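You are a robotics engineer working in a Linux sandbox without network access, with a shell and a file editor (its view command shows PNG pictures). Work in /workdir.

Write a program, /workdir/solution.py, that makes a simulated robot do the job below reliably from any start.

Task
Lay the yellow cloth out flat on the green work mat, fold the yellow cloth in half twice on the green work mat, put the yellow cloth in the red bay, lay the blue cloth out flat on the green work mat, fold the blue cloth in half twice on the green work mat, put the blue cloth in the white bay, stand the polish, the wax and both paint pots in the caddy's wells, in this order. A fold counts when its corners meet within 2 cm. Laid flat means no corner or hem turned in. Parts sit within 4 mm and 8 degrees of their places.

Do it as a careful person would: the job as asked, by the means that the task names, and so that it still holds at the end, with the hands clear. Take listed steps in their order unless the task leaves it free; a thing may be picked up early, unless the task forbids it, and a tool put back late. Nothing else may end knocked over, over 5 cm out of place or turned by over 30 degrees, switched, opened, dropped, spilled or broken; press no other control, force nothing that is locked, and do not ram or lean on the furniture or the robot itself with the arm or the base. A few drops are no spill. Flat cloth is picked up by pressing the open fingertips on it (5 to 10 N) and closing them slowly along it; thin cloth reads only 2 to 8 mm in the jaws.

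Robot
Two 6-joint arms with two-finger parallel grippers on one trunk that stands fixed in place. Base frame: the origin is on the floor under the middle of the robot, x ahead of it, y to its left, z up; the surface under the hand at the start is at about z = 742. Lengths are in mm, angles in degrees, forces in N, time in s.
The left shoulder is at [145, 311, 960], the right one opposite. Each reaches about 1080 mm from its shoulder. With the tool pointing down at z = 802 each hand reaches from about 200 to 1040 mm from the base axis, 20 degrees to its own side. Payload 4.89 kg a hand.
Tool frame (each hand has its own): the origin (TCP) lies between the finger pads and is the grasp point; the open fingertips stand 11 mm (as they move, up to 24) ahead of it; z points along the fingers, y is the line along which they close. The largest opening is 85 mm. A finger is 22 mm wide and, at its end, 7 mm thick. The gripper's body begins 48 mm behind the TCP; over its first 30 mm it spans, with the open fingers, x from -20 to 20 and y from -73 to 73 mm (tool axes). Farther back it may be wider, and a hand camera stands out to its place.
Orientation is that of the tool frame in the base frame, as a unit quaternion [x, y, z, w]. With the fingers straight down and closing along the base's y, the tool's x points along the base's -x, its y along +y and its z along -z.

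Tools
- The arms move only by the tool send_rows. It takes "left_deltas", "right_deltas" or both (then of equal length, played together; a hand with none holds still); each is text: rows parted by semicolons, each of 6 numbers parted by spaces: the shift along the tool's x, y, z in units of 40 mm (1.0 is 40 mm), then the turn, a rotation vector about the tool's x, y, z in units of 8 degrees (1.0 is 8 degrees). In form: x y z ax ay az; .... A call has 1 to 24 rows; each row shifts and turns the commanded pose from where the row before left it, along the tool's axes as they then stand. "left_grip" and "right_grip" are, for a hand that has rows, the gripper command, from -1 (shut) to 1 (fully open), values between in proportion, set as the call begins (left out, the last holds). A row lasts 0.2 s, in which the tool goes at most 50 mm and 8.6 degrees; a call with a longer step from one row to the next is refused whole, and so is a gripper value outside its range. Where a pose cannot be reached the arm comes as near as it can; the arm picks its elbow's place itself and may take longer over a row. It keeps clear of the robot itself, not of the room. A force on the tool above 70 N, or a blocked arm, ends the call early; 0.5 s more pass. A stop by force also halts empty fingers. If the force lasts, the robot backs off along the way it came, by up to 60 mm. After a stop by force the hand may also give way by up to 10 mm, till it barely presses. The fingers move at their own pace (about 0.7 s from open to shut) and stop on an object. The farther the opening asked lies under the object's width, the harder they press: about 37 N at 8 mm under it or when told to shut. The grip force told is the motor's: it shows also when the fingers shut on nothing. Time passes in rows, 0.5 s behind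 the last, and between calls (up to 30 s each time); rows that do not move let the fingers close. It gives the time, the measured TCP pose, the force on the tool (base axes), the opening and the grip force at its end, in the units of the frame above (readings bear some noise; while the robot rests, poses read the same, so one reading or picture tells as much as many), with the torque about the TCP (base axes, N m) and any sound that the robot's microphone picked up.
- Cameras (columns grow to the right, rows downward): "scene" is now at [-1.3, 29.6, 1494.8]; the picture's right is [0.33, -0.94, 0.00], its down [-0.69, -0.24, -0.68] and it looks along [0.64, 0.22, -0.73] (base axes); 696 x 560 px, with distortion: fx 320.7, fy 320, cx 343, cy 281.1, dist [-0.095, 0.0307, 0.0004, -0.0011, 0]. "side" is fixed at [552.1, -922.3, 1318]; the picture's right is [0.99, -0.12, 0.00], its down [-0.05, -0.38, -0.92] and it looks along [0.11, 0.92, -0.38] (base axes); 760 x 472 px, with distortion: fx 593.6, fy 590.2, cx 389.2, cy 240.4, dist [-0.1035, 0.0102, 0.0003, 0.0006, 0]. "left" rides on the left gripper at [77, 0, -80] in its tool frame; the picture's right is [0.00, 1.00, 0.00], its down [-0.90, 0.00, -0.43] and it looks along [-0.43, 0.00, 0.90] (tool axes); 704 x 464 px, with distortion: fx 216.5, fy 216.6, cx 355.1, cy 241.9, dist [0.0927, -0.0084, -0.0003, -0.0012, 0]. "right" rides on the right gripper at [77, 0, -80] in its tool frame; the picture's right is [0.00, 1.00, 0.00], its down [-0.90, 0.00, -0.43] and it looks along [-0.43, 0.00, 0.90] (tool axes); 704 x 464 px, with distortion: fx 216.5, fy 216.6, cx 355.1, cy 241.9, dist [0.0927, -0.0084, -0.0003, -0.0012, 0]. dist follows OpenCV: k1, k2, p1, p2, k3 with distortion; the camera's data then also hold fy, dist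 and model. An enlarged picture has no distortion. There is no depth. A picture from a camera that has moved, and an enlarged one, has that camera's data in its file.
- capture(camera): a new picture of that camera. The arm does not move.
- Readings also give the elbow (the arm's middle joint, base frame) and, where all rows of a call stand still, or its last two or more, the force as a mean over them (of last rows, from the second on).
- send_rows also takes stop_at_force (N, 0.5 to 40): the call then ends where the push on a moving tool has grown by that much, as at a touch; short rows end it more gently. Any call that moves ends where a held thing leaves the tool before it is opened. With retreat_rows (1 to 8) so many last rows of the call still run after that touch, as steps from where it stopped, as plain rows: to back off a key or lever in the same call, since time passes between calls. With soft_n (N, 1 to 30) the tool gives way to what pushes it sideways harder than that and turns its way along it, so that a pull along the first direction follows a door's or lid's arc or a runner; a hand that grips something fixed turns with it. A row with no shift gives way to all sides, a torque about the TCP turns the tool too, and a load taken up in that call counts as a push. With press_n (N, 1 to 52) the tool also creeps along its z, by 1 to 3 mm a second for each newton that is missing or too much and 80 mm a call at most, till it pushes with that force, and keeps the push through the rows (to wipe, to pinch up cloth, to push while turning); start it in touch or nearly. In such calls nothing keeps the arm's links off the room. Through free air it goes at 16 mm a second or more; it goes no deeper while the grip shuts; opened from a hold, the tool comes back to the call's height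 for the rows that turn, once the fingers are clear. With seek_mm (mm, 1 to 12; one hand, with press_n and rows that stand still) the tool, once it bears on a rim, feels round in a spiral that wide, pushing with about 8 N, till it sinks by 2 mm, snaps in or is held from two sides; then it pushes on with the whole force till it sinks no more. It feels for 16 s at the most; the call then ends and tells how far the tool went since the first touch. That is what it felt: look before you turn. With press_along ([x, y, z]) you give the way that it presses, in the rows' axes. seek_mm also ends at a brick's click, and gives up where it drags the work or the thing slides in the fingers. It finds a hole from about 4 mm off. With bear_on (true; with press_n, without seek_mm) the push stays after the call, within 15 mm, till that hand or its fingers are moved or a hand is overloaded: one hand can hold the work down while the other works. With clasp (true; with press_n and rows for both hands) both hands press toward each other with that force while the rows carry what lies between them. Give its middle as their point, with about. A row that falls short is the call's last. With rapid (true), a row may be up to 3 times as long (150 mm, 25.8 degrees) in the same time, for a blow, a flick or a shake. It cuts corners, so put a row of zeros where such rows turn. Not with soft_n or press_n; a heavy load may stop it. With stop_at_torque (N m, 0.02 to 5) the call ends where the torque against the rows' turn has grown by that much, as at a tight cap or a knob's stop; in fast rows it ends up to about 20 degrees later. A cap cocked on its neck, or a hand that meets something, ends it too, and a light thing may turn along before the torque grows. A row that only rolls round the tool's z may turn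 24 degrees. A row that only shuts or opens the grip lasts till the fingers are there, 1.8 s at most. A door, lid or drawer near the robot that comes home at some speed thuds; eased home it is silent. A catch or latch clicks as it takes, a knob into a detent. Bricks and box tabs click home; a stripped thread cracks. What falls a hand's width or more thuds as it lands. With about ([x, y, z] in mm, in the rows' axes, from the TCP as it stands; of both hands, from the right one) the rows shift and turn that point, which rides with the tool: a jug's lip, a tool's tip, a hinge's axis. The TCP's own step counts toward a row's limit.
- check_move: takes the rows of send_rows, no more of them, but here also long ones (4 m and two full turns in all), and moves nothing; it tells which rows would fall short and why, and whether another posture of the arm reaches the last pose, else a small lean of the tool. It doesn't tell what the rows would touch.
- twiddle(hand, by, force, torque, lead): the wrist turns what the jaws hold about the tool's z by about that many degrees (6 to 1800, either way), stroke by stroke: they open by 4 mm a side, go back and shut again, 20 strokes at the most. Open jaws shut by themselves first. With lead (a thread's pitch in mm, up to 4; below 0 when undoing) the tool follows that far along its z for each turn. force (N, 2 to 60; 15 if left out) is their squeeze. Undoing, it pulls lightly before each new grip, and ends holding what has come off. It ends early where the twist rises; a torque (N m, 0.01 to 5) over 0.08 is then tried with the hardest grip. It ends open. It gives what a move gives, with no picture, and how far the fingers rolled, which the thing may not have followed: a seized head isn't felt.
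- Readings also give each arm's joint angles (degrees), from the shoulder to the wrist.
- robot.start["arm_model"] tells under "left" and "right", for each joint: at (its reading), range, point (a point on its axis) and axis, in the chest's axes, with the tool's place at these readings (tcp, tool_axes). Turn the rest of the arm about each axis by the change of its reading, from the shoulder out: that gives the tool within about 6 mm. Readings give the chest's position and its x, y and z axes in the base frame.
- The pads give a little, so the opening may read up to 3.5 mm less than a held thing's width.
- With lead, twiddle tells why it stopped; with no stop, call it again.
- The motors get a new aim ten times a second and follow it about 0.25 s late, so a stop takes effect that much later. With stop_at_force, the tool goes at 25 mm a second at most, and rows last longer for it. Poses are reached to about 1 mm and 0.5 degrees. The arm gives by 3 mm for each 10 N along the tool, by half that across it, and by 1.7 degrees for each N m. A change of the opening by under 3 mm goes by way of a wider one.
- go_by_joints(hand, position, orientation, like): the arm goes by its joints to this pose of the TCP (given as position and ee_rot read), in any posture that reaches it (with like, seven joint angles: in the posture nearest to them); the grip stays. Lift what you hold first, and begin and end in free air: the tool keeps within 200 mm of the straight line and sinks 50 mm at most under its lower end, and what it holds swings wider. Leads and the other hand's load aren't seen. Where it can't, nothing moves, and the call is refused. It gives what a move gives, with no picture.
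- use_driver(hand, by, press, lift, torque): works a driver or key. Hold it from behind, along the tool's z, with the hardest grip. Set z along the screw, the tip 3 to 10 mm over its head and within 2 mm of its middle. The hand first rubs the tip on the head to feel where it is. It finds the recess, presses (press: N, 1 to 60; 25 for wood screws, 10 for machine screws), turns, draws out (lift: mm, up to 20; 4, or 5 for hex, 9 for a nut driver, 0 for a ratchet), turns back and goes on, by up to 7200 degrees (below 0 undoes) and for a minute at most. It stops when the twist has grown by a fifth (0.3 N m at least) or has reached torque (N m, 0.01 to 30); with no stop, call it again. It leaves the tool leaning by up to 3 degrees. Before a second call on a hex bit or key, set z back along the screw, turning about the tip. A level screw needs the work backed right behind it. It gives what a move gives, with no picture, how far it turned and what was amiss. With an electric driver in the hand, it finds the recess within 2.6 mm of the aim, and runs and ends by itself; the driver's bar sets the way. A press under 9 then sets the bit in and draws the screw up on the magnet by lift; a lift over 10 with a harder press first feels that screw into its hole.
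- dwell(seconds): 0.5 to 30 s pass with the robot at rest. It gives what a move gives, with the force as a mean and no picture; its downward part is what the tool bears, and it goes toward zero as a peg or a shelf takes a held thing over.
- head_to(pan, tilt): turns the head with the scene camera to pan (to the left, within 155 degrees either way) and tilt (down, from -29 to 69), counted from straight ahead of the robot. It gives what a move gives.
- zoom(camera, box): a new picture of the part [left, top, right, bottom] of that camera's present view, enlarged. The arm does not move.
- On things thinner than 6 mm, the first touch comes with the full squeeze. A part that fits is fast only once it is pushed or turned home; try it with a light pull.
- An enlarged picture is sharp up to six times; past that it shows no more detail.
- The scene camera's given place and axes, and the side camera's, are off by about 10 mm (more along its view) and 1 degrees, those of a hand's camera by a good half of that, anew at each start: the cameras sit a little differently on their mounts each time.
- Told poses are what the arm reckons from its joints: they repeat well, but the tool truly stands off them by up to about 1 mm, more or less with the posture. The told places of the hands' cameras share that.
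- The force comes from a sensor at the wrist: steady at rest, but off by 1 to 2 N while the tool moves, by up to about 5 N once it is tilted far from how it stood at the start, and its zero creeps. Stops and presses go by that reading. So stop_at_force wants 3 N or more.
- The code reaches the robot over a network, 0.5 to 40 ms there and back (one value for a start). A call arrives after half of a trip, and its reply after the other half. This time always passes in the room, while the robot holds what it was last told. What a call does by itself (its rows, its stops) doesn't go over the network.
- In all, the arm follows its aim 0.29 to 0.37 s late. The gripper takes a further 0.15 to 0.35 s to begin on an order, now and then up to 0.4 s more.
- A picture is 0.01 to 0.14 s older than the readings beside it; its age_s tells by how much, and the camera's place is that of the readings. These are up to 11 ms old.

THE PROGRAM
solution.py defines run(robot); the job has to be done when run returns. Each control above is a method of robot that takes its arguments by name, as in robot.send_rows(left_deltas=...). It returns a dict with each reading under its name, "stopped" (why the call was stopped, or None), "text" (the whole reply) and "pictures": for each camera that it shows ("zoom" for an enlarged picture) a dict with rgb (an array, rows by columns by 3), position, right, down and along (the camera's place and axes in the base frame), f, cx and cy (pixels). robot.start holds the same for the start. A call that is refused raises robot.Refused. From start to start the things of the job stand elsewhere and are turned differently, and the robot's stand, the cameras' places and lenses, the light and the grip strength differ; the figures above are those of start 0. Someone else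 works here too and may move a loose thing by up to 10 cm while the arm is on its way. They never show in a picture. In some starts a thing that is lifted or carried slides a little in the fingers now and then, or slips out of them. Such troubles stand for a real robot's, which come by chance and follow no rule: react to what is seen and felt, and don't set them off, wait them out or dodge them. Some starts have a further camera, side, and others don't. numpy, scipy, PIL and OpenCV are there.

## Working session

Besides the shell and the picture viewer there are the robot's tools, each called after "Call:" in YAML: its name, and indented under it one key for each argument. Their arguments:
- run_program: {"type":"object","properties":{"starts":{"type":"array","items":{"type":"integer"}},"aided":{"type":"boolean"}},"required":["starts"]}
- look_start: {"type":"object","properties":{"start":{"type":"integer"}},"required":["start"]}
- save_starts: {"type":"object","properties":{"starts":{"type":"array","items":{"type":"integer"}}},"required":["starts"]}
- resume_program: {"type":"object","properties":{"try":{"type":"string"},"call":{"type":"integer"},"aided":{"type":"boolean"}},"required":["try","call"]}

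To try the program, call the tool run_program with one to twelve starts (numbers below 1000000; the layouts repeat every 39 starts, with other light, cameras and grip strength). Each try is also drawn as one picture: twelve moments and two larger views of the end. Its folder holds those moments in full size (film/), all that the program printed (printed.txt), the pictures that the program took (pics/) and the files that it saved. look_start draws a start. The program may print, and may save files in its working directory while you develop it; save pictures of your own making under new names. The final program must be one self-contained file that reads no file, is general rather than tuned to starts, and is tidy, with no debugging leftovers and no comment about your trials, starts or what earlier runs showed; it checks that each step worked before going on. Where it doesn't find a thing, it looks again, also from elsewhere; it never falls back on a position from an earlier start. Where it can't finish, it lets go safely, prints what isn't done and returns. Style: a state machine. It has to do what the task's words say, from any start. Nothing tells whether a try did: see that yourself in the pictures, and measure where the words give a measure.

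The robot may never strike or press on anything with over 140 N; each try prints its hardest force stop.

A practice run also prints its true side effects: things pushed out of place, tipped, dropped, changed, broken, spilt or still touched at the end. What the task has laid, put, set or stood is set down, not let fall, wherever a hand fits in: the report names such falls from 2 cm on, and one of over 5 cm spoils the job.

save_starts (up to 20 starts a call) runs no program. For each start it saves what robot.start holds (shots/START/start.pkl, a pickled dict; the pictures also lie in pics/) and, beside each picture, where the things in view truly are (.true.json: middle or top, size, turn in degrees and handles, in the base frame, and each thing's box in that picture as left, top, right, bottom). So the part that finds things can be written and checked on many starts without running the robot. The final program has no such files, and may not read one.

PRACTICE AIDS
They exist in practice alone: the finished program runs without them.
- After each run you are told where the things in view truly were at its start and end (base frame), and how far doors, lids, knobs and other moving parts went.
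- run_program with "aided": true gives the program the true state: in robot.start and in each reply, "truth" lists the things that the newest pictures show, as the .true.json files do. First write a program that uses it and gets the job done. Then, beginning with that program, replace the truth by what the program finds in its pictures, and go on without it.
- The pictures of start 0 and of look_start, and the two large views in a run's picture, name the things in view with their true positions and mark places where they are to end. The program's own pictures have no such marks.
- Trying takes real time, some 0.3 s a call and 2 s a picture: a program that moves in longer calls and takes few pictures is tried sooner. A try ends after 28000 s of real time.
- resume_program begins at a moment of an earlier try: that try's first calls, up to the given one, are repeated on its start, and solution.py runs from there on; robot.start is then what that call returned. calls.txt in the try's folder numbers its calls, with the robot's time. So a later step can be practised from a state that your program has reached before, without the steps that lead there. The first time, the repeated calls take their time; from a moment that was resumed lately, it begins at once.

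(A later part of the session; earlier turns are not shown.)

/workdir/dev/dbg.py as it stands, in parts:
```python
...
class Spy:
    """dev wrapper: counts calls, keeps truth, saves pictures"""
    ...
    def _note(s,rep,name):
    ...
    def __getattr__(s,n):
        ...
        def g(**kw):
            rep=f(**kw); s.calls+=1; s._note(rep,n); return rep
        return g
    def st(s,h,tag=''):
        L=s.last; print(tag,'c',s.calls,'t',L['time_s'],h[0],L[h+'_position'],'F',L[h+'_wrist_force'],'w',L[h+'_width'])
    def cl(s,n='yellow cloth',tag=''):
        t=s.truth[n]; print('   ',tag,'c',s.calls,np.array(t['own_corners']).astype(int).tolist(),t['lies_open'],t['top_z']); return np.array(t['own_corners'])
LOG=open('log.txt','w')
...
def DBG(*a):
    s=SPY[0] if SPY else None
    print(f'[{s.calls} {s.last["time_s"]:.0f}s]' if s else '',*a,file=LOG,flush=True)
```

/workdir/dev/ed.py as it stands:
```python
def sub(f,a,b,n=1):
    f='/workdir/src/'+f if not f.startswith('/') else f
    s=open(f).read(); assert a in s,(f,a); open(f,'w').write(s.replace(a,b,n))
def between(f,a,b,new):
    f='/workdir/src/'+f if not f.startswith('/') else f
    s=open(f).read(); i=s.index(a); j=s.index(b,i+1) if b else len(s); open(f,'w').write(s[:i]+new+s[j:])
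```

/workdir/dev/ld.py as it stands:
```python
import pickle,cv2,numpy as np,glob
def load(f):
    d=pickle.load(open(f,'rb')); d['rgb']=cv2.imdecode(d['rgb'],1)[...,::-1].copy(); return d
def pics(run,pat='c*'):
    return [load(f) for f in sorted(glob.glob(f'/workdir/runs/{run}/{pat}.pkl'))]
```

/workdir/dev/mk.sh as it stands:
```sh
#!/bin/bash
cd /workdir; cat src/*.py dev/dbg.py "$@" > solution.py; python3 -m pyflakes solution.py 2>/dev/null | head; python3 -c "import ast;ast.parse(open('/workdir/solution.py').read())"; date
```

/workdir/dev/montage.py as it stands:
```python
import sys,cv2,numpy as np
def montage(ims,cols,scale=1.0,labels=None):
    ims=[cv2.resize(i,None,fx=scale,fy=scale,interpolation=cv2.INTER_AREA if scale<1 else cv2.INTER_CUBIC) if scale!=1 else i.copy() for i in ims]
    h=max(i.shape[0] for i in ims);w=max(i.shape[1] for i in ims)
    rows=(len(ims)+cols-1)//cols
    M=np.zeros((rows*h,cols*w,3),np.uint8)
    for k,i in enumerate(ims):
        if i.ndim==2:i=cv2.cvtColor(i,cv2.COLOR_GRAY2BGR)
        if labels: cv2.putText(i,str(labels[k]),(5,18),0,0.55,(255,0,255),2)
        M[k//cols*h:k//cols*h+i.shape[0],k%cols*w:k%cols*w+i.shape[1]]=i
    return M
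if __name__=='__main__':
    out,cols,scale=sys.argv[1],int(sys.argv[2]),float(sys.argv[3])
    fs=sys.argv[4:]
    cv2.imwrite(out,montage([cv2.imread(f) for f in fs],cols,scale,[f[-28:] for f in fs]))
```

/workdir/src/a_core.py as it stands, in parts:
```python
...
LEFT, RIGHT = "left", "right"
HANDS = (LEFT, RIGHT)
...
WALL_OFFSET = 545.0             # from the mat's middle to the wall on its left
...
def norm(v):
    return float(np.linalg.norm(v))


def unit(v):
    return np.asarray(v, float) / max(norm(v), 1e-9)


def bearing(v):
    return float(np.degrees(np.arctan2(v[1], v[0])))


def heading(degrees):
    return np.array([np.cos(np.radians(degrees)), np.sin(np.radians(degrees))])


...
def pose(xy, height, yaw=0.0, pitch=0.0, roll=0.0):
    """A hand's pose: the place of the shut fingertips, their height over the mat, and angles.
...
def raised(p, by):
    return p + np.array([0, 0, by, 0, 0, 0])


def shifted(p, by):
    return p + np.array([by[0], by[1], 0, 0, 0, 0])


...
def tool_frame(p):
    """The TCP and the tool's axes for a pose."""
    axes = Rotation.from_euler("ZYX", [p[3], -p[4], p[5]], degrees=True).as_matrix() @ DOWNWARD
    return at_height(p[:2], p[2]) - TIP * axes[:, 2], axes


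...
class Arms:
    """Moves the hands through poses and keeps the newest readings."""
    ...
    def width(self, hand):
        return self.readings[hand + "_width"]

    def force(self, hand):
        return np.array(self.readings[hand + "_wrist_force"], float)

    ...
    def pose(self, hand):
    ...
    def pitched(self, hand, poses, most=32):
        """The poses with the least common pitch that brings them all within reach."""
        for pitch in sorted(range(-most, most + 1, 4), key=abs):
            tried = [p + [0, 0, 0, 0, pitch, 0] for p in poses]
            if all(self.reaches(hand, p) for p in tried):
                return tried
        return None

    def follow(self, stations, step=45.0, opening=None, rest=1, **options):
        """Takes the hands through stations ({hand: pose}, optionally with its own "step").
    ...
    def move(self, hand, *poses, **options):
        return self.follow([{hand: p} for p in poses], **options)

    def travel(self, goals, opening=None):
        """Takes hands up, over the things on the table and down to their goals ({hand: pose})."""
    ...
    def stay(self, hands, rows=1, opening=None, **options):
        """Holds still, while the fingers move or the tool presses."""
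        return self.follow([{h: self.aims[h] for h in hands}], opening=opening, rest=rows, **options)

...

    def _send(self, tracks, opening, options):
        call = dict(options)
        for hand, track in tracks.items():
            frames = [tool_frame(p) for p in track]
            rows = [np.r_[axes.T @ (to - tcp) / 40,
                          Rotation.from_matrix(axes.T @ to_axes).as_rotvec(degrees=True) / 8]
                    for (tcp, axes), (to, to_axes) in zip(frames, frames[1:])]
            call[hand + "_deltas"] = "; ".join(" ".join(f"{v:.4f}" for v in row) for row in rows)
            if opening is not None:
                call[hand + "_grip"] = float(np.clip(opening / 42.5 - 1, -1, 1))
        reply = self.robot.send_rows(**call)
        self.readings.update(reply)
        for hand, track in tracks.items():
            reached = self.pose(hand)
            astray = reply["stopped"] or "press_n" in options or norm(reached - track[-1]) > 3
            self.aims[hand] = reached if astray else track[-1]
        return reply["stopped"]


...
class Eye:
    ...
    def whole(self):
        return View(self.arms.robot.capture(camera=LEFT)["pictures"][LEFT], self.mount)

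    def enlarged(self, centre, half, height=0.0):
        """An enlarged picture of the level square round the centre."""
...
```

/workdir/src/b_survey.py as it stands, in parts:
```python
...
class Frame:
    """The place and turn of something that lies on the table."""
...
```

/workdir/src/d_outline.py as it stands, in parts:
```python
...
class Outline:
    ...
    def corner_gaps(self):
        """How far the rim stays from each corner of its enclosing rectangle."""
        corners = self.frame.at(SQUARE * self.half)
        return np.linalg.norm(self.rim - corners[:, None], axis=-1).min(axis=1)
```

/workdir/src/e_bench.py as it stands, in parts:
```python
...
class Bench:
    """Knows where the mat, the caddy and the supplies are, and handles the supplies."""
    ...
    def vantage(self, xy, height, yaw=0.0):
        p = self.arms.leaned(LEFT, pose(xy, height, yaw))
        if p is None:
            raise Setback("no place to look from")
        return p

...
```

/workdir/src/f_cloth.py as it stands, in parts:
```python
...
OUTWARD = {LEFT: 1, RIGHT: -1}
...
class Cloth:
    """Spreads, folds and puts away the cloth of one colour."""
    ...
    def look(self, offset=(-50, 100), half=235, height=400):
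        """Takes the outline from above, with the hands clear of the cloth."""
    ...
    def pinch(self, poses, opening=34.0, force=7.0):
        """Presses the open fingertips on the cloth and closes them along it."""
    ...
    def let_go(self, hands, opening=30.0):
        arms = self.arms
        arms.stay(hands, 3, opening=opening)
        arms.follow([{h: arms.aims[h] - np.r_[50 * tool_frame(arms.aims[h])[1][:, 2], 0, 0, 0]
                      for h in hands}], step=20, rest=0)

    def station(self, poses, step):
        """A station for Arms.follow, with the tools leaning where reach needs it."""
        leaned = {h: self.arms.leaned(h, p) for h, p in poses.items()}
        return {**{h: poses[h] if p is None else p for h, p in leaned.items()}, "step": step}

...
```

View /tmp/m.png

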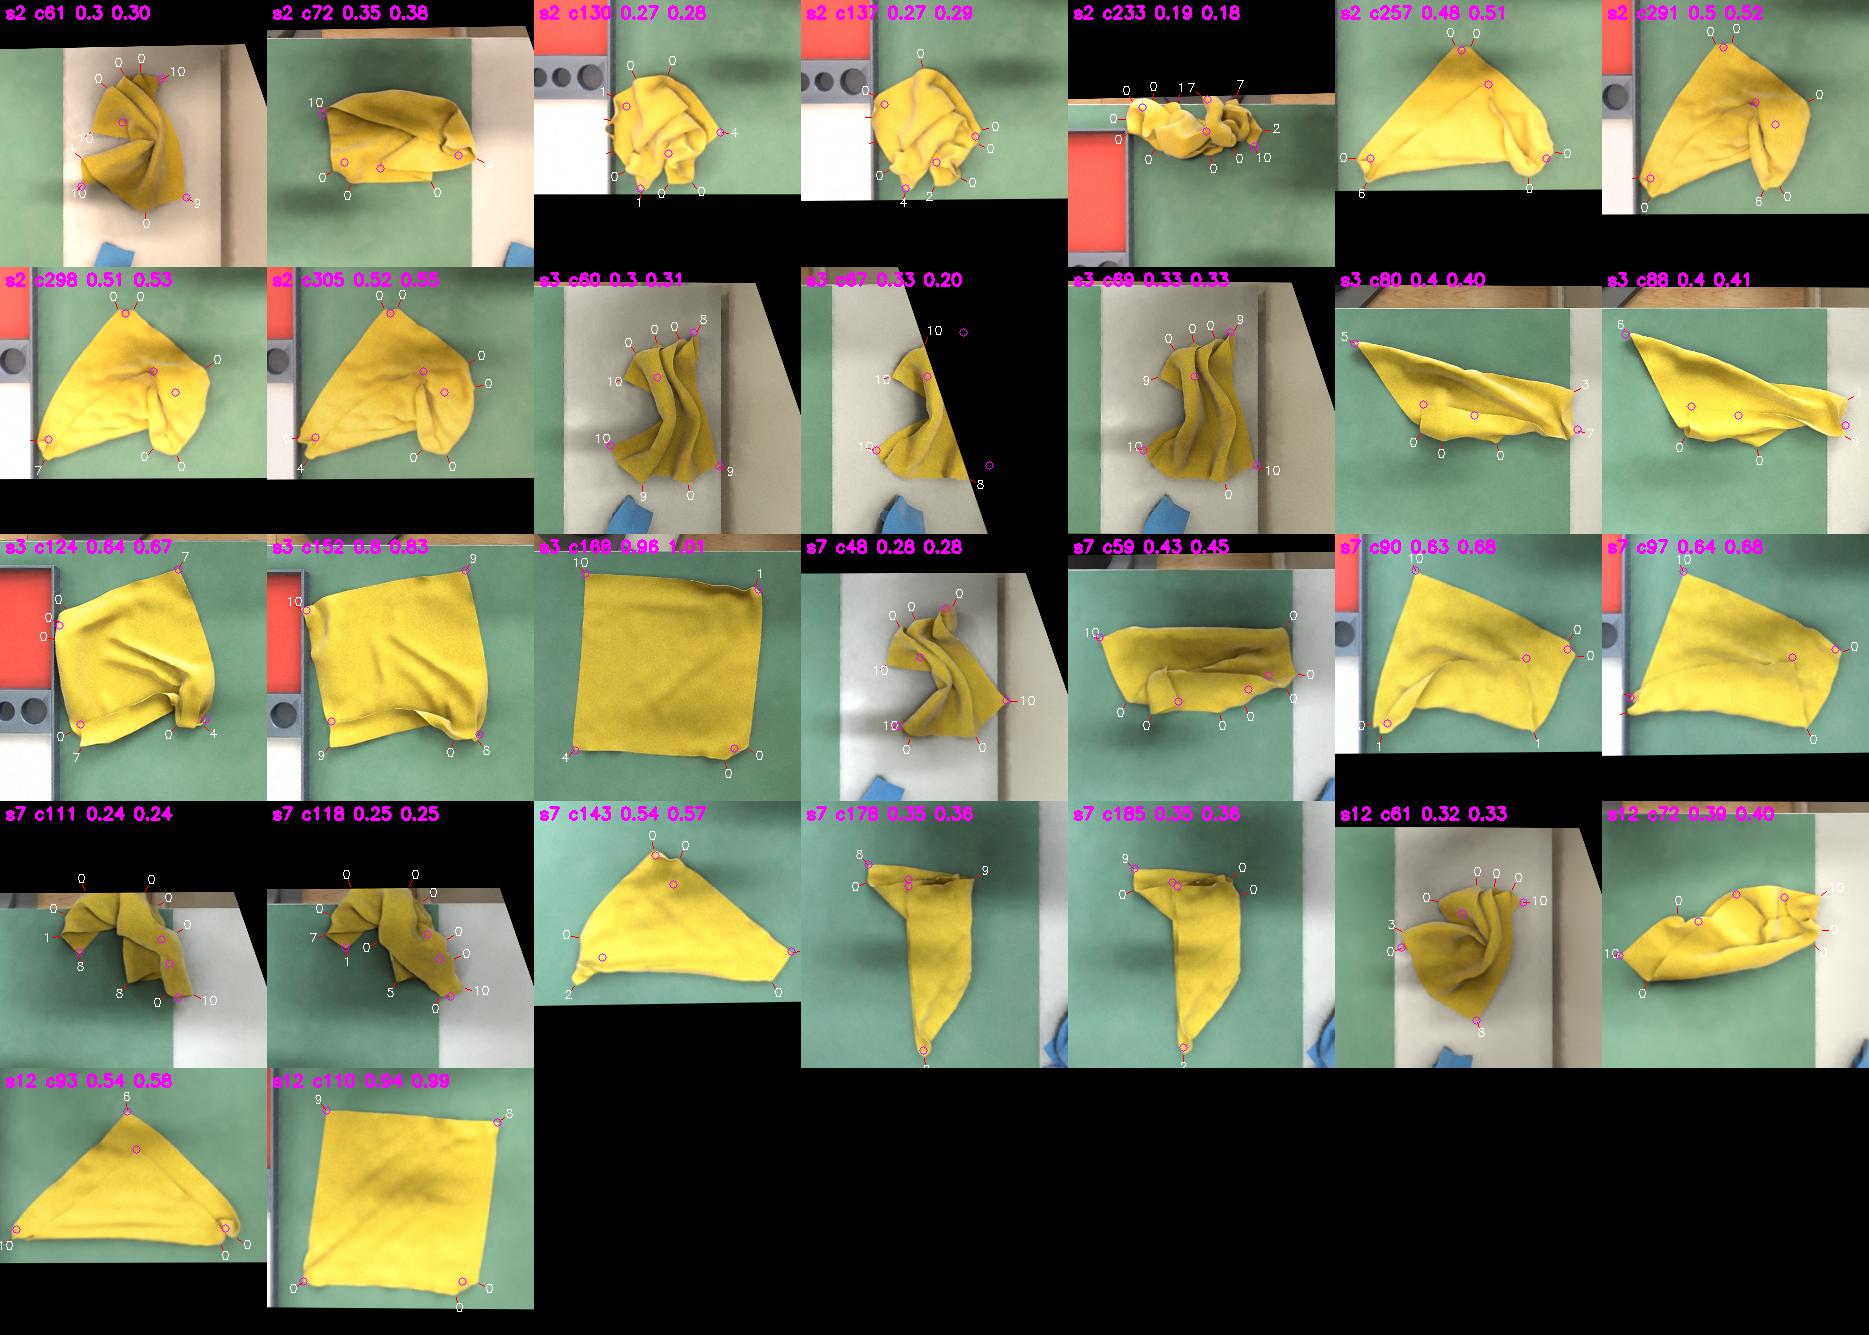

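```bash
cd /workdir && python3 - <<'E'
exec(open('/workdir/dev/ed.py').read())
between('a_core.py','''        for hand, track in tracks.items():
            reached''','        return reply["stopped"]','''        self.aims.update({hand: track[-1] for hand, track in tracks.items()})
        for hand in HANDS:
            reached = self.pose(hand)
            if reply["stopped"] or hand in tracks and ("press_n" in options or norm(reached - self.aims[hand]) > 4):
                self.aims[hand] = reached
''')
E
cat > dev/res.py <<'E'
import sys,pickle,numpy as np
st=pickle.load(open(f'/workdir/runs/{sys.argv[1]}/state.pk','rb'))
L=lambda v:None if v is None else np.round(v,3).tolist()
open('/tmp/res.py','w').write(f'''
def setup(robot):
    S=Spy(robot); A=Arms(S); B=Bench(A)
    B.eye.mount=np.array({L(st[0])}); B.mat=Frame({L(st[1])},{st[2]}); B.caddy=Frame({L(st[3])},{st[4]})
    for s,p in zip(B.supplies,{[L(p) for p in st[5]]}): s.place=np.array(p)
    A.wall_y=B.mat.centre[1]+WALL_OFFSET
    pickle.dump((B.eye.mount,B.mat.centre,B.mat.yaw,B.caddy.centre,B.caddy.yaw,[s.place for s in B.supplies]),open('state.pk','wb'))
    return S,A,B
def LOOK(S,C,tag=''):
    S.tag='look '+C.colour; o=C.look(); S.tag=''; t=S.truth[C.colour+' cloth']; c=np.array(t['own_corners'])
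    DBG('LOOK',tag,round(o.open,2),t['lies_open'],'top',t['top_z']-742,'half',o.half,'gaps',o.corner_gaps(),'sides',np.linalg.norm(c-np.roll(c,-1,0),axis=1).round(),'z',c[:,2]-742)
    return o,c
def CLOSE(S,B,xy,yaw=0,half=45):
    B.arms.travel({{LEFT:B.vantage(xy-20*heading(yaw),70,yaw)}},85); S.tag='close'; B.eye.enlarged(xy,half); S.tag=''
''')
E
cat > dev/tagged.py <<'E'
exec(open('/workdir/dev/sol.py').read())
r,cols,scale=sys.argv[1],int(sys.argv[2]),float(sys.argv[3]); lo,hi=(int(sys.argv[4]),int(sys.argv[5])) if len(sys.argv)>4 else (3,9999)
ims=[];lab=[]
for f in sorted(glob.glob(f'/workdir/runs/{r}*/c*.pkl')):
    d=load(f); c=int(f.split('/c')[-1][:4])
    if lo<=c<=hi and (len(sys.argv)<7 or d['tag'].startswith(sys.argv[6])): ims.append(d['rgb'][...,::-1]); lab.append(f"c{c} {d['tag']}")
cv2.imwrite('/tmp/m.png',montage(ims,cols,scale,lab)); print(len(ims))
E
cat > dev/e9.py <<'E'
def run(robot):
    S,A,B=setup(robot); C=Cloth(B,'yellow')
    o,c=LOOK(S,C); ctr=c[:,:2].mean(0)
    CLOSE(S,B,c[1,:2]); CLOSE(S,B,c[0,:2])
    # right holds, left wipes far-left corner
    d=unit(c[1,:2]-ctr); hold=ctr-40*d
    ph=A.pitched(RIGHT,[pose(hold,h,65) for h in (8,60)]); yaw=bearing(d)-90
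    start=c[1,:2]-35*d
    A.travel({RIGHT:ph[1],LEFT:pose(start,60,yaw)},0); A.follow([{RIGHT:ph[0],LEFT:pose(start,8,yaw)}],step=20)
    A.stay([RIGHT],4,press_n=10,bear_on=True); DBG('hold',A.pose(RIGHT),A.force(RIGHT))
    A.stay([LEFT],3,press_n=3); DBG('touch',A.pose(LEFT),A.force(LEFT))
    A.move(LEFT,shifted(A.aims[LEFT],75*d),step=8,press_n=3); DBG('wiped',A.pose(LEFT),A.force(LEFT),A.force(RIGHT))
    o,c=LOOK(S,C,'wiped'); CLOSE(S,B,c[1,:2])
    # fold 1: near corners (2 left, 3 right) onto far (1, 0)
    g={};tg={}
    for h,a,b,oth in ((LEFT,2,1,3),(RIGHT,3,0,2)):
        f=unit(c[b,:2]-c[a,:2]); s=unit(c[oth,:2]-c[a,:2])
        g[h]=pose(c[a,:2]+16*f+13*s,0,bearing(f)-90*OUTWARD[h]); tg[h]=c[b,:2]+13*s
    g={h:A.pitched(h,[p,raised(p,60)])[0] for h,p in g.items()}
    C.pinch(g,opening=28)
    st=[]
    for share,hh,tr in ((0.02,25,0),(0.15,70,0),(0.35,100,0),(0.5,105,0.2),(0.7,85,0.6),(0.88,45,1),(1,14,1)):
        P={}
        for h in HANDS:
            f=unit(tg[h]-g[h][:2]); e=tg[h]-24*f
            P[h]=pose(g[h][:2]+share*(e-g[h][:2]),hh,g[h][3],g[h][4]*(1-share)+share*(0 if h==LEFT else 20),-tr*30*OUTWARD[h])
        st.append(C.station(P,18))
    A.follow(st); DBG('over',*[(A.width(h),A.force(h)) for h in HANDS])
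    S.tag='held'; B.eye.whole()
    A.stay(HANDS,3,opening=30); B.eye.whole(); S.tag=''
    C.let_go(HANDS)
    o,c=LOOK(S,C,'fold1'); DBG(c)
    CLOSE(S,B,c[1,:2]); CLOSE(S,B,c[0,:2])
E
python3 dev/res.py 013_start12; dev/mk.sh /tmp/res.py dev/e9.py
```

```text
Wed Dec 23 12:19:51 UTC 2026
```

Call:
resume_program:
  try: "013_start12"
  call: 110
  aided: true

```text
start 12: the program crashed; ended at 242 s after 20 calls; force stops 0; side effects: pk yellow cloth is still touched; picture: runs/014_start12/film.png
truly, at the start (base frame, mm): yellow cloth middle [425.0, 711.0, 754.0], its own corners [[379.0, 789.0, 741.0], [395.0, 702.0, 741.0], [444.0, 616.0, 741.0], [548.0, 722.0, 744.0]], 32% lying open; green work mat top [490.0, 295.0, 742.0], turned -90.0 degrees; red bay top [389.0, 103.0, 746.0], turned -90.0 degrees; blue cloth middle [694.0, 679.0, 755.0], its own corners [[597.0, 716.0, 749.0], [680.0, 655.0, 741.0], [820.0, 611.0, 741.0], [679.0, 782.0, 745.0]], 38% lying open; white bay top [617.0, 103.0, 746.0], turned -90.0 degrees; polish bottle middle [427.0, 443.0, 786.0], turned 62.0 degrees; wax tin middle [425.0, 355.0, 760.0], turned 136.0 degrees; paint pot middle [649.0, 417.0, 762.0], turned -49.0 degrees; paint pot middle [522.0, 295.0, 762.0], turned -166.0 degrees; polishing caddy middle [503.0, 103.0, 752.0], turned -90.0 degrees; instruction sheet middle [385.0, -150.0, 750.0], its own corners [[273.0, -87.0, 750.0], [288.0, -235.0, 750.0], [497.0, -213.0, 750.0], [482.0, -66.0, 750.0]], 100% lying open
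truly, at the end (base frame, mm): yellow cloth middle [514.0, 359.0, 744.0], its own corners [[620.0, 215.0, 743.0], [630.0, 449.0, 751.0], [401.0, 501.0, 743.0], [399.0, 261.0, 743.0]], 93% lying open; green work mat top [490.0, 295.0, 742.0], turned -90.0 degrees; red bay top [389.0, 103.0, 746.0], turned -90.0 degrees; blue cloth middle [694.0, 679.0, 755.0], its own corners [[597.0, 716.0, 749.0], [680.0, 655.0, 741.0], [820.0, 611.0, 741.0], [679.0, 782.0, 745.0]], 38% lying open; white bay top [617.0, 103.0, 746.0], turned -90.0 degrees; polish bottle middle [765.0, 485.0, 784.0], turned 62.0 degrees; wax tin middle [766.0, 245.0, 758.0], turned 136.0 degrees; paint pot middle [766.0, 405.0, 760.0], turned -49.0 degrees; paint pot middle [766.0, 325.0, 760.0], turned -166.0 degrees; polishing caddy middle [503.0, 103.0, 752.0], turned -90.0 degrees; instruction sheet middle [385.0, -150.0, 750.0], its own corners [[273.0, -87.0, 750.0], [288.0, -235.0, 750.0], [497.0, -213.0, 750.0], [482.0, -66.0, 750.0]], 100% lying open
truly, parts that move: parts scale tare button slides from 0 (shut) to 2 (open) mm: -0 at the start, -0 to -0 on the way, -0 at the end
Traceback (most recent call last):
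  File "solution.py", line 1021, in run
    C.pinch(g,opening=28)
    ~~~~~~~^^^^^^^^^^^^^^
  File "solution.py", line 862, in pinch
    raise Setback("the fingers missed the cloth")
<run_path>.Setback: the fingers missed the cloth
```

```bash
cd /workdir; cut -c1-220 runs/014*/log.txt; python3 dev/tagged.py 014 4 0.6
```

```text
[3 207s] LOOK  0.99 0.94 top 10.0 half [127.9 131.9] gaps [17.4  6.9 26.5  3.1] sides [227. 233. 246. 246.] z [ 1. 10.  4.  1.]
[10 219s] hold [467.3 301.9 109.9  64.4  -0.1  -0.1] [ 0.3 -0.4  0.6]
[11 220s] touch [609.7 412.6  96.5 -46.8   0.3  -0. ] [ 0.3 -0.5 -1.1]
[12 223s] wiped [668.9 459.6  82.  -46.8   0.3  -0. ] [-0.7 -0.6 -0.6] [ 0.1 -0.4  0. ]
[14 226s] LOOK wiped 0.99 0.94 top 10.0 half [127.9 131.8] gaps [16.9  6.8 26.8  3. ] sides [227. 233. 246. 246.] z [ 1. 10.  4.  1.]
[19 236s]    press (np.float64(1.0), array([1.8, 0.4, 7.1])) (np.float64(1.1), array([-0.1, -1.3,  6.7]))
[20 242s]    shut (0.0, array([-1.1,  0.1, -0.2])) (2.0, array([-1.1, -2.7,  7.8]))
5
```

View /tmp/m.png

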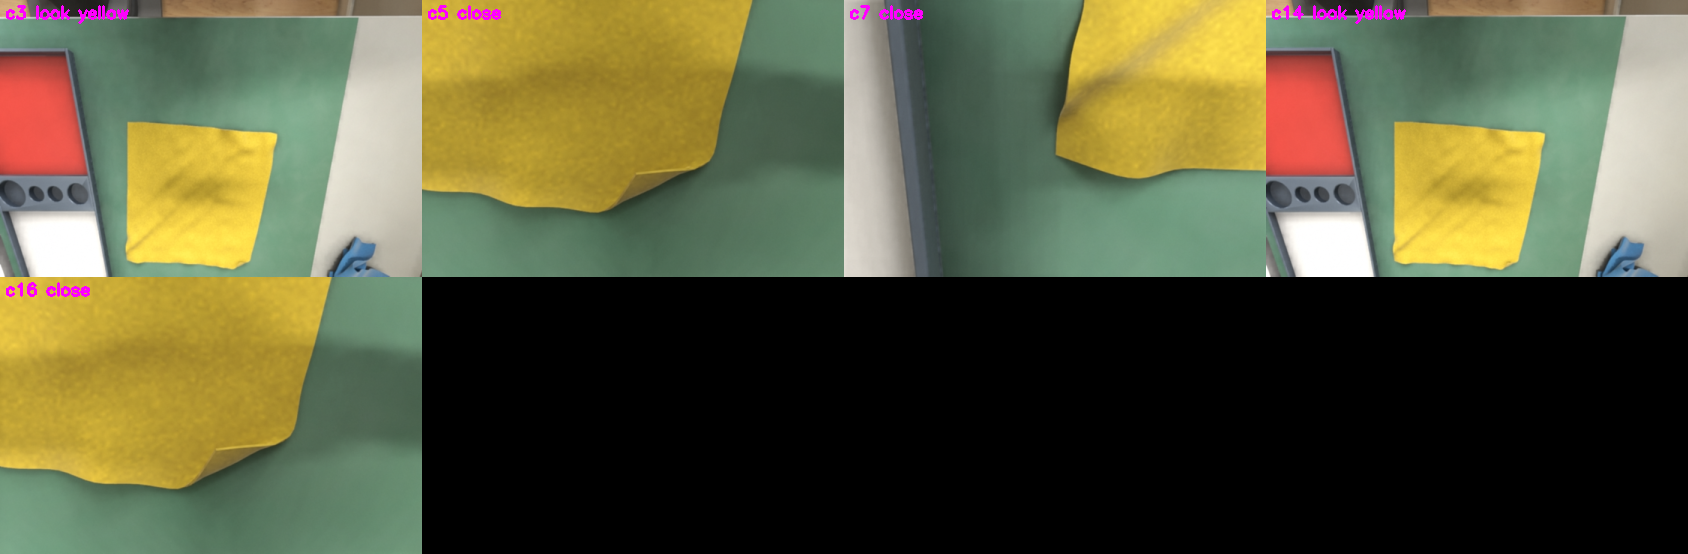

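```bash
cd /workdir && tail -22 runs/014*/calls.txt | cut -c1-260; python3 dev/montage.py /tmp/m.png 3 0.8 $(ls runs/014*/film/* | sed -n '4,6p')
```

```text
109 206.1 s send_rows
110 206.1 s zoom
111 206.2 s capture
112 207.3 s send_rows
113 207.3 s zoom
114 210.0 s send_rows
115 210.0 s zoom
116 212.5 s send_rows
117 212.5 s zoom
118 215.8 s send_rows
119 217.5 s send_rows
120 218.9 s send_rows
121 220.3 s send_rows
122 223.1 s send_rows
123 225.7 s send_rows
124 225.8 s zoom
125 228.4 s send_rows
126 228.5 s zoom
127 232.5 s send_rows
128 234.0 s send_rows
129 235.6 s send_rows
130 241.8 s send_rows
```

View /tmp/m.png

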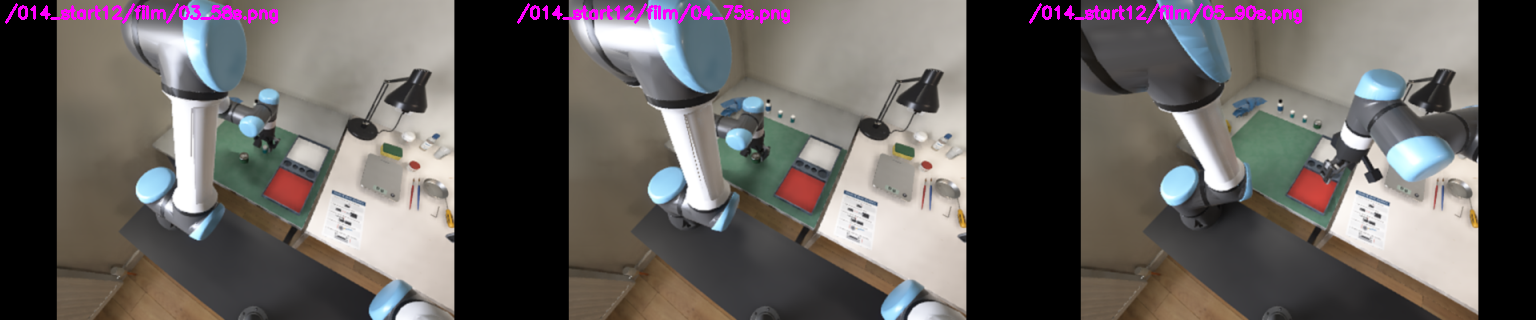

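```bash
cd /workdir && python3 - <<'E'
exec(open('/workdir/dev/ed.py').read())
between('a_core.py','    def _send(self','''        reply = self.robot.send_rows''','''    @staticmethod
    def _deltas(tracks):
        texts = {}
        for hand, track in tracks.items():
            frames = [tool_frame(p) for p in track]
            rows = [np.r_[axes.T @ (to - tcp) / 40,
                          Rotation.from_matrix(axes.T @ to_axes).as_rotvec(degrees=True) / 8]
                    for (tcp, axes), (to, to_axes) in zip(frames, frames[1:])]
            texts[hand + "_deltas"] = "; ".join(" ".join(f"{v:.4f}" for v in row) for row in rows)
        return texts

    def _send(self, tracks, opening, options):
        call = {**self._deltas(tracks), **options}
        if opening is not None:
            call.update({hand + "_grip": float(np.clip(opening / 42.5 - 1, -1, 1)) for hand in tracks})
''')
sub('/workdir/dev/dbg.py',"s._note(rep,n); return rep","""s._note(rep,n)
            if n=='send_rows':
                x=[l for l in rep['text'].split('\\n') if l and not l.startswith(('left_','right_','chest','head','time')) and 'joints allow' not in l and 'as was asked' not in l]
                if x: DBG('      TEXT',x)
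            return rep""")
E
cat > dev/e9.py <<'E'
def run(robot):
    S,A,B=setup(robot); C=Cloth(B,'yellow')
    c=np.array(S.truth['yellow cloth']['own_corners']); ctr=c[:,:2].mean(0)
    d=unit(c[1,:2]-ctr); yaw=bearing(d)-90; start=c[1,:2]-35*d
    for back in (40,120):
        ph=A.pitched(RIGHT,[pose(ctr-back*d,h,65) for h in (8,60)])
        t=time.time(); r=S.check_move(**A._deltas({RIGHT:[A.aims[RIGHT],ph[1],ph[0]],LEFT:[A.aims[LEFT],pose(start,60,yaw),pose(start,8,yaw)]})); DBG(r,time.time()-t)
    A.travel({RIGHT:ph[1],LEFT:pose(start,60,yaw)},0); A.follow([{RIGHT:ph[0],LEFT:pose(start,8,yaw)}],step=20)
    A.stay([RIGHT],4,press_n=10,bear_on=True); DBG('hold',A.pose(RIGHT),A.force(RIGHT))
    A.stay([LEFT],3,press_n=3); DBG('touch',A.pose(LEFT),A.force(LEFT))
    A.move(LEFT,shifted(A.aims[LEFT],75*d),step=8,press_n=3); DBG('wiped',A.pose(LEFT),A.force(LEFT),A.force(RIGHT))
    o,c=LOOK(S,C,'wiped'); CLOSE(S,B,c[1,:2])
E
dev/mk.sh /tmp/res.py dev/e9.py
```

```text
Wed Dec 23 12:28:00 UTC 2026
```

Call:
resume_program:
  try: "013_start12"
  call: 110
  aided: true

```text
start 12: the program ran to its end; ended at 222 s after 12 calls; force stops 0; side effects: none; picture: runs/015_start12/film.png
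truly, at the start (base frame, mm): yellow cloth middle [425.0, 711.0, 754.0], its own corners [[379.0, 789.0, 741.0], [395.0, 702.0, 741.0], [444.0, 616.0, 741.0], [548.0, 722.0, 744.0]], 32% lying open; green work mat top [490.0, 295.0, 742.0], turned -90.0 degrees; red bay top [389.0, 103.0, 746.0], turned -90.0 degrees; blue cloth middle [694.0, 679.0, 755.0], its own corners [[597.0, 716.0, 749.0], [680.0, 655.0, 741.0], [820.0, 611.0, 741.0], [679.0, 782.0, 745.0]], 38% lying open; white bay top [617.0, 103.0, 746.0], turned -90.0 degrees; polish bottle middle [427.0, 443.0, 786.0], turned 62.0 degrees; wax tin middle [425.0, 355.0, 760.0], turned 136.0 degrees; paint pot middle [649.0, 417.0, 762.0], turned -49.0 degrees; paint pot middle [522.0, 295.0, 762.0], turned -166.0 degrees; polishing caddy middle [503.0, 103.0, 752.0], turned -90.0 degrees; instruction sheet middle [385.0, -150.0, 750.0], its own corners [[273.0, -87.0, 750.0], [288.0, -235.0, 750.0], [497.0, -213.0, 750.0], [482.0, -66.0, 750.0]], 100% lying open
truly, at the end (base frame, mm): yellow cloth middle [561.0, 398.0, 744.0], its own corners [[653.0, 264.0, 743.0], [684.0, 490.0, 752.0], [460.0, 520.0, 747.0], [416.0, 290.0, 743.0]], 87% lying open; green work mat top [490.0, 295.0, 742.0], turned -90.0 degrees; red bay top [389.0, 103.0, 746.0], turned -90.0 degrees; blue cloth middle [694.0, 679.0, 755.0], its own corners [[597.0, 716.0, 749.0], [680.0, 655.0, 741.0], [820.0, 611.0, 741.0], [679.0, 782.0, 745.0]], 38% lying open; white bay top [617.0, 103.0, 746.0], turned -90.0 degrees; polish bottle middle [765.0, 485.0, 784.0], turned 62.0 degrees; wax tin middle [766.0, 245.0, 758.0], turned 136.0 degrees; paint pot middle [766.0, 405.0, 760.0], turned -49.0 degrees; paint pot middle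 [766.0, 325.0, 760.0], turned -166.0 degrees; instruction sheet middle [385.0, -150.0, 750.0], its own corners [[273.0, -87.0, 750.0], [288.0, -235.0, 750.0], [497.0, -213.0, 750.0], [482.0, -66.0, 750.0]], 100% lying open; polishing caddy middle [503.0, 103.0, 752.0], turned -90.0 degrees
```

```bash
cd /workdir; cut -c1-720 runs/015*/log.txt; python3 dev/tagged.py 015 4 0.6
```

```text
[2 206s] {'stopped': None, 'text': 'right hand would fall short: row 1, 2 (row 1: the arm would meet the other arm; short by 30.0 mm and 0.0 degrees; another posture of the arm reaches the last pose)', 'right hand would fall short': 'row 1, 2 (row 1: the arm would meet the other arm; short by 30.0 mm and 0.0 degrees; another posture of the arm reaches the last pose)', 'truth': [{'name': 'yellow cloth', 'centre': [522.0, 366.0, 744.0], 'corners': [[637.0, 475.0, 743.0], [409.0, 505.0, 746.0], [392.0, 260.0, 743.0], [636.0, 227.0, 743.0]], 'top_z': 752.0, 'own_corners': [[636.0, 227.0, 743.0], [636.0, 454.0, 752.0], [409.0, 505.0, 746.0], [392.0, 260.0, 743.0]], 'lies_open': 0.94}, {'name': 'green work mat', 'top
[3 206s] {'stopped': None, 'text': 'every row is in reach', 'every row is in reach': '', 'truth': [{'name': 'yellow cloth', 'centre': [522.0, 366.0, 744.0], 'corners': [[637.0, 475.0, 743.0], [409.0, 505.0, 746.0], [392.0, 260.0, 743.0], [636.0, 227.0, 743.0]], 'top_z': 752.0, 'own_corners': [[636.0, 227.0, 743.0], [636.0, 454.0, 752.0], [409.0, 505.0, 746.0], [392.0, 260.0, 743.0]], 'lies_open': 0.94}, {'name': 'green work mat', 'top': [490.0, 295.0, 742.0], 'size': [610.0, 446.0], 'yaw': -90.0}, {'name': 'red bay', 'top': [389.0, 103.0, 746.0], 'size': [166.0, 166.0], 'yaw': -90.0}, {'name': 'blue cloth', 'centre': [694.0, 679.0, 755.0], 'corners': [[799.0, 720.0, 742.0], [679.0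, 782.0, 745.0], [584.0, 675.0,
[6 212s] hold [423.3 288.1   1.2  65.1  -0.    0. ] [-2.  -3.2 12.1]
[7 213s] touch [608.9 431.4   4.8 -51.4   0.4   0. ] [-0.1 -0.4 -0.1]
[8 216s] wiped [669.  477.4   1.3 -51.4   0.3  -0.1] [-3.7 -2.2  1.8] [-0.1 -0.8  9.3]
[10 219s] LOOK wiped 0.88 0.87 top 13.0 half [125.3 125.6] gaps [ 3.1 10.8 13.8 26.1] sides [228. 226. 234. 238.] z [ 1. 10.  5.  1.]
2
```

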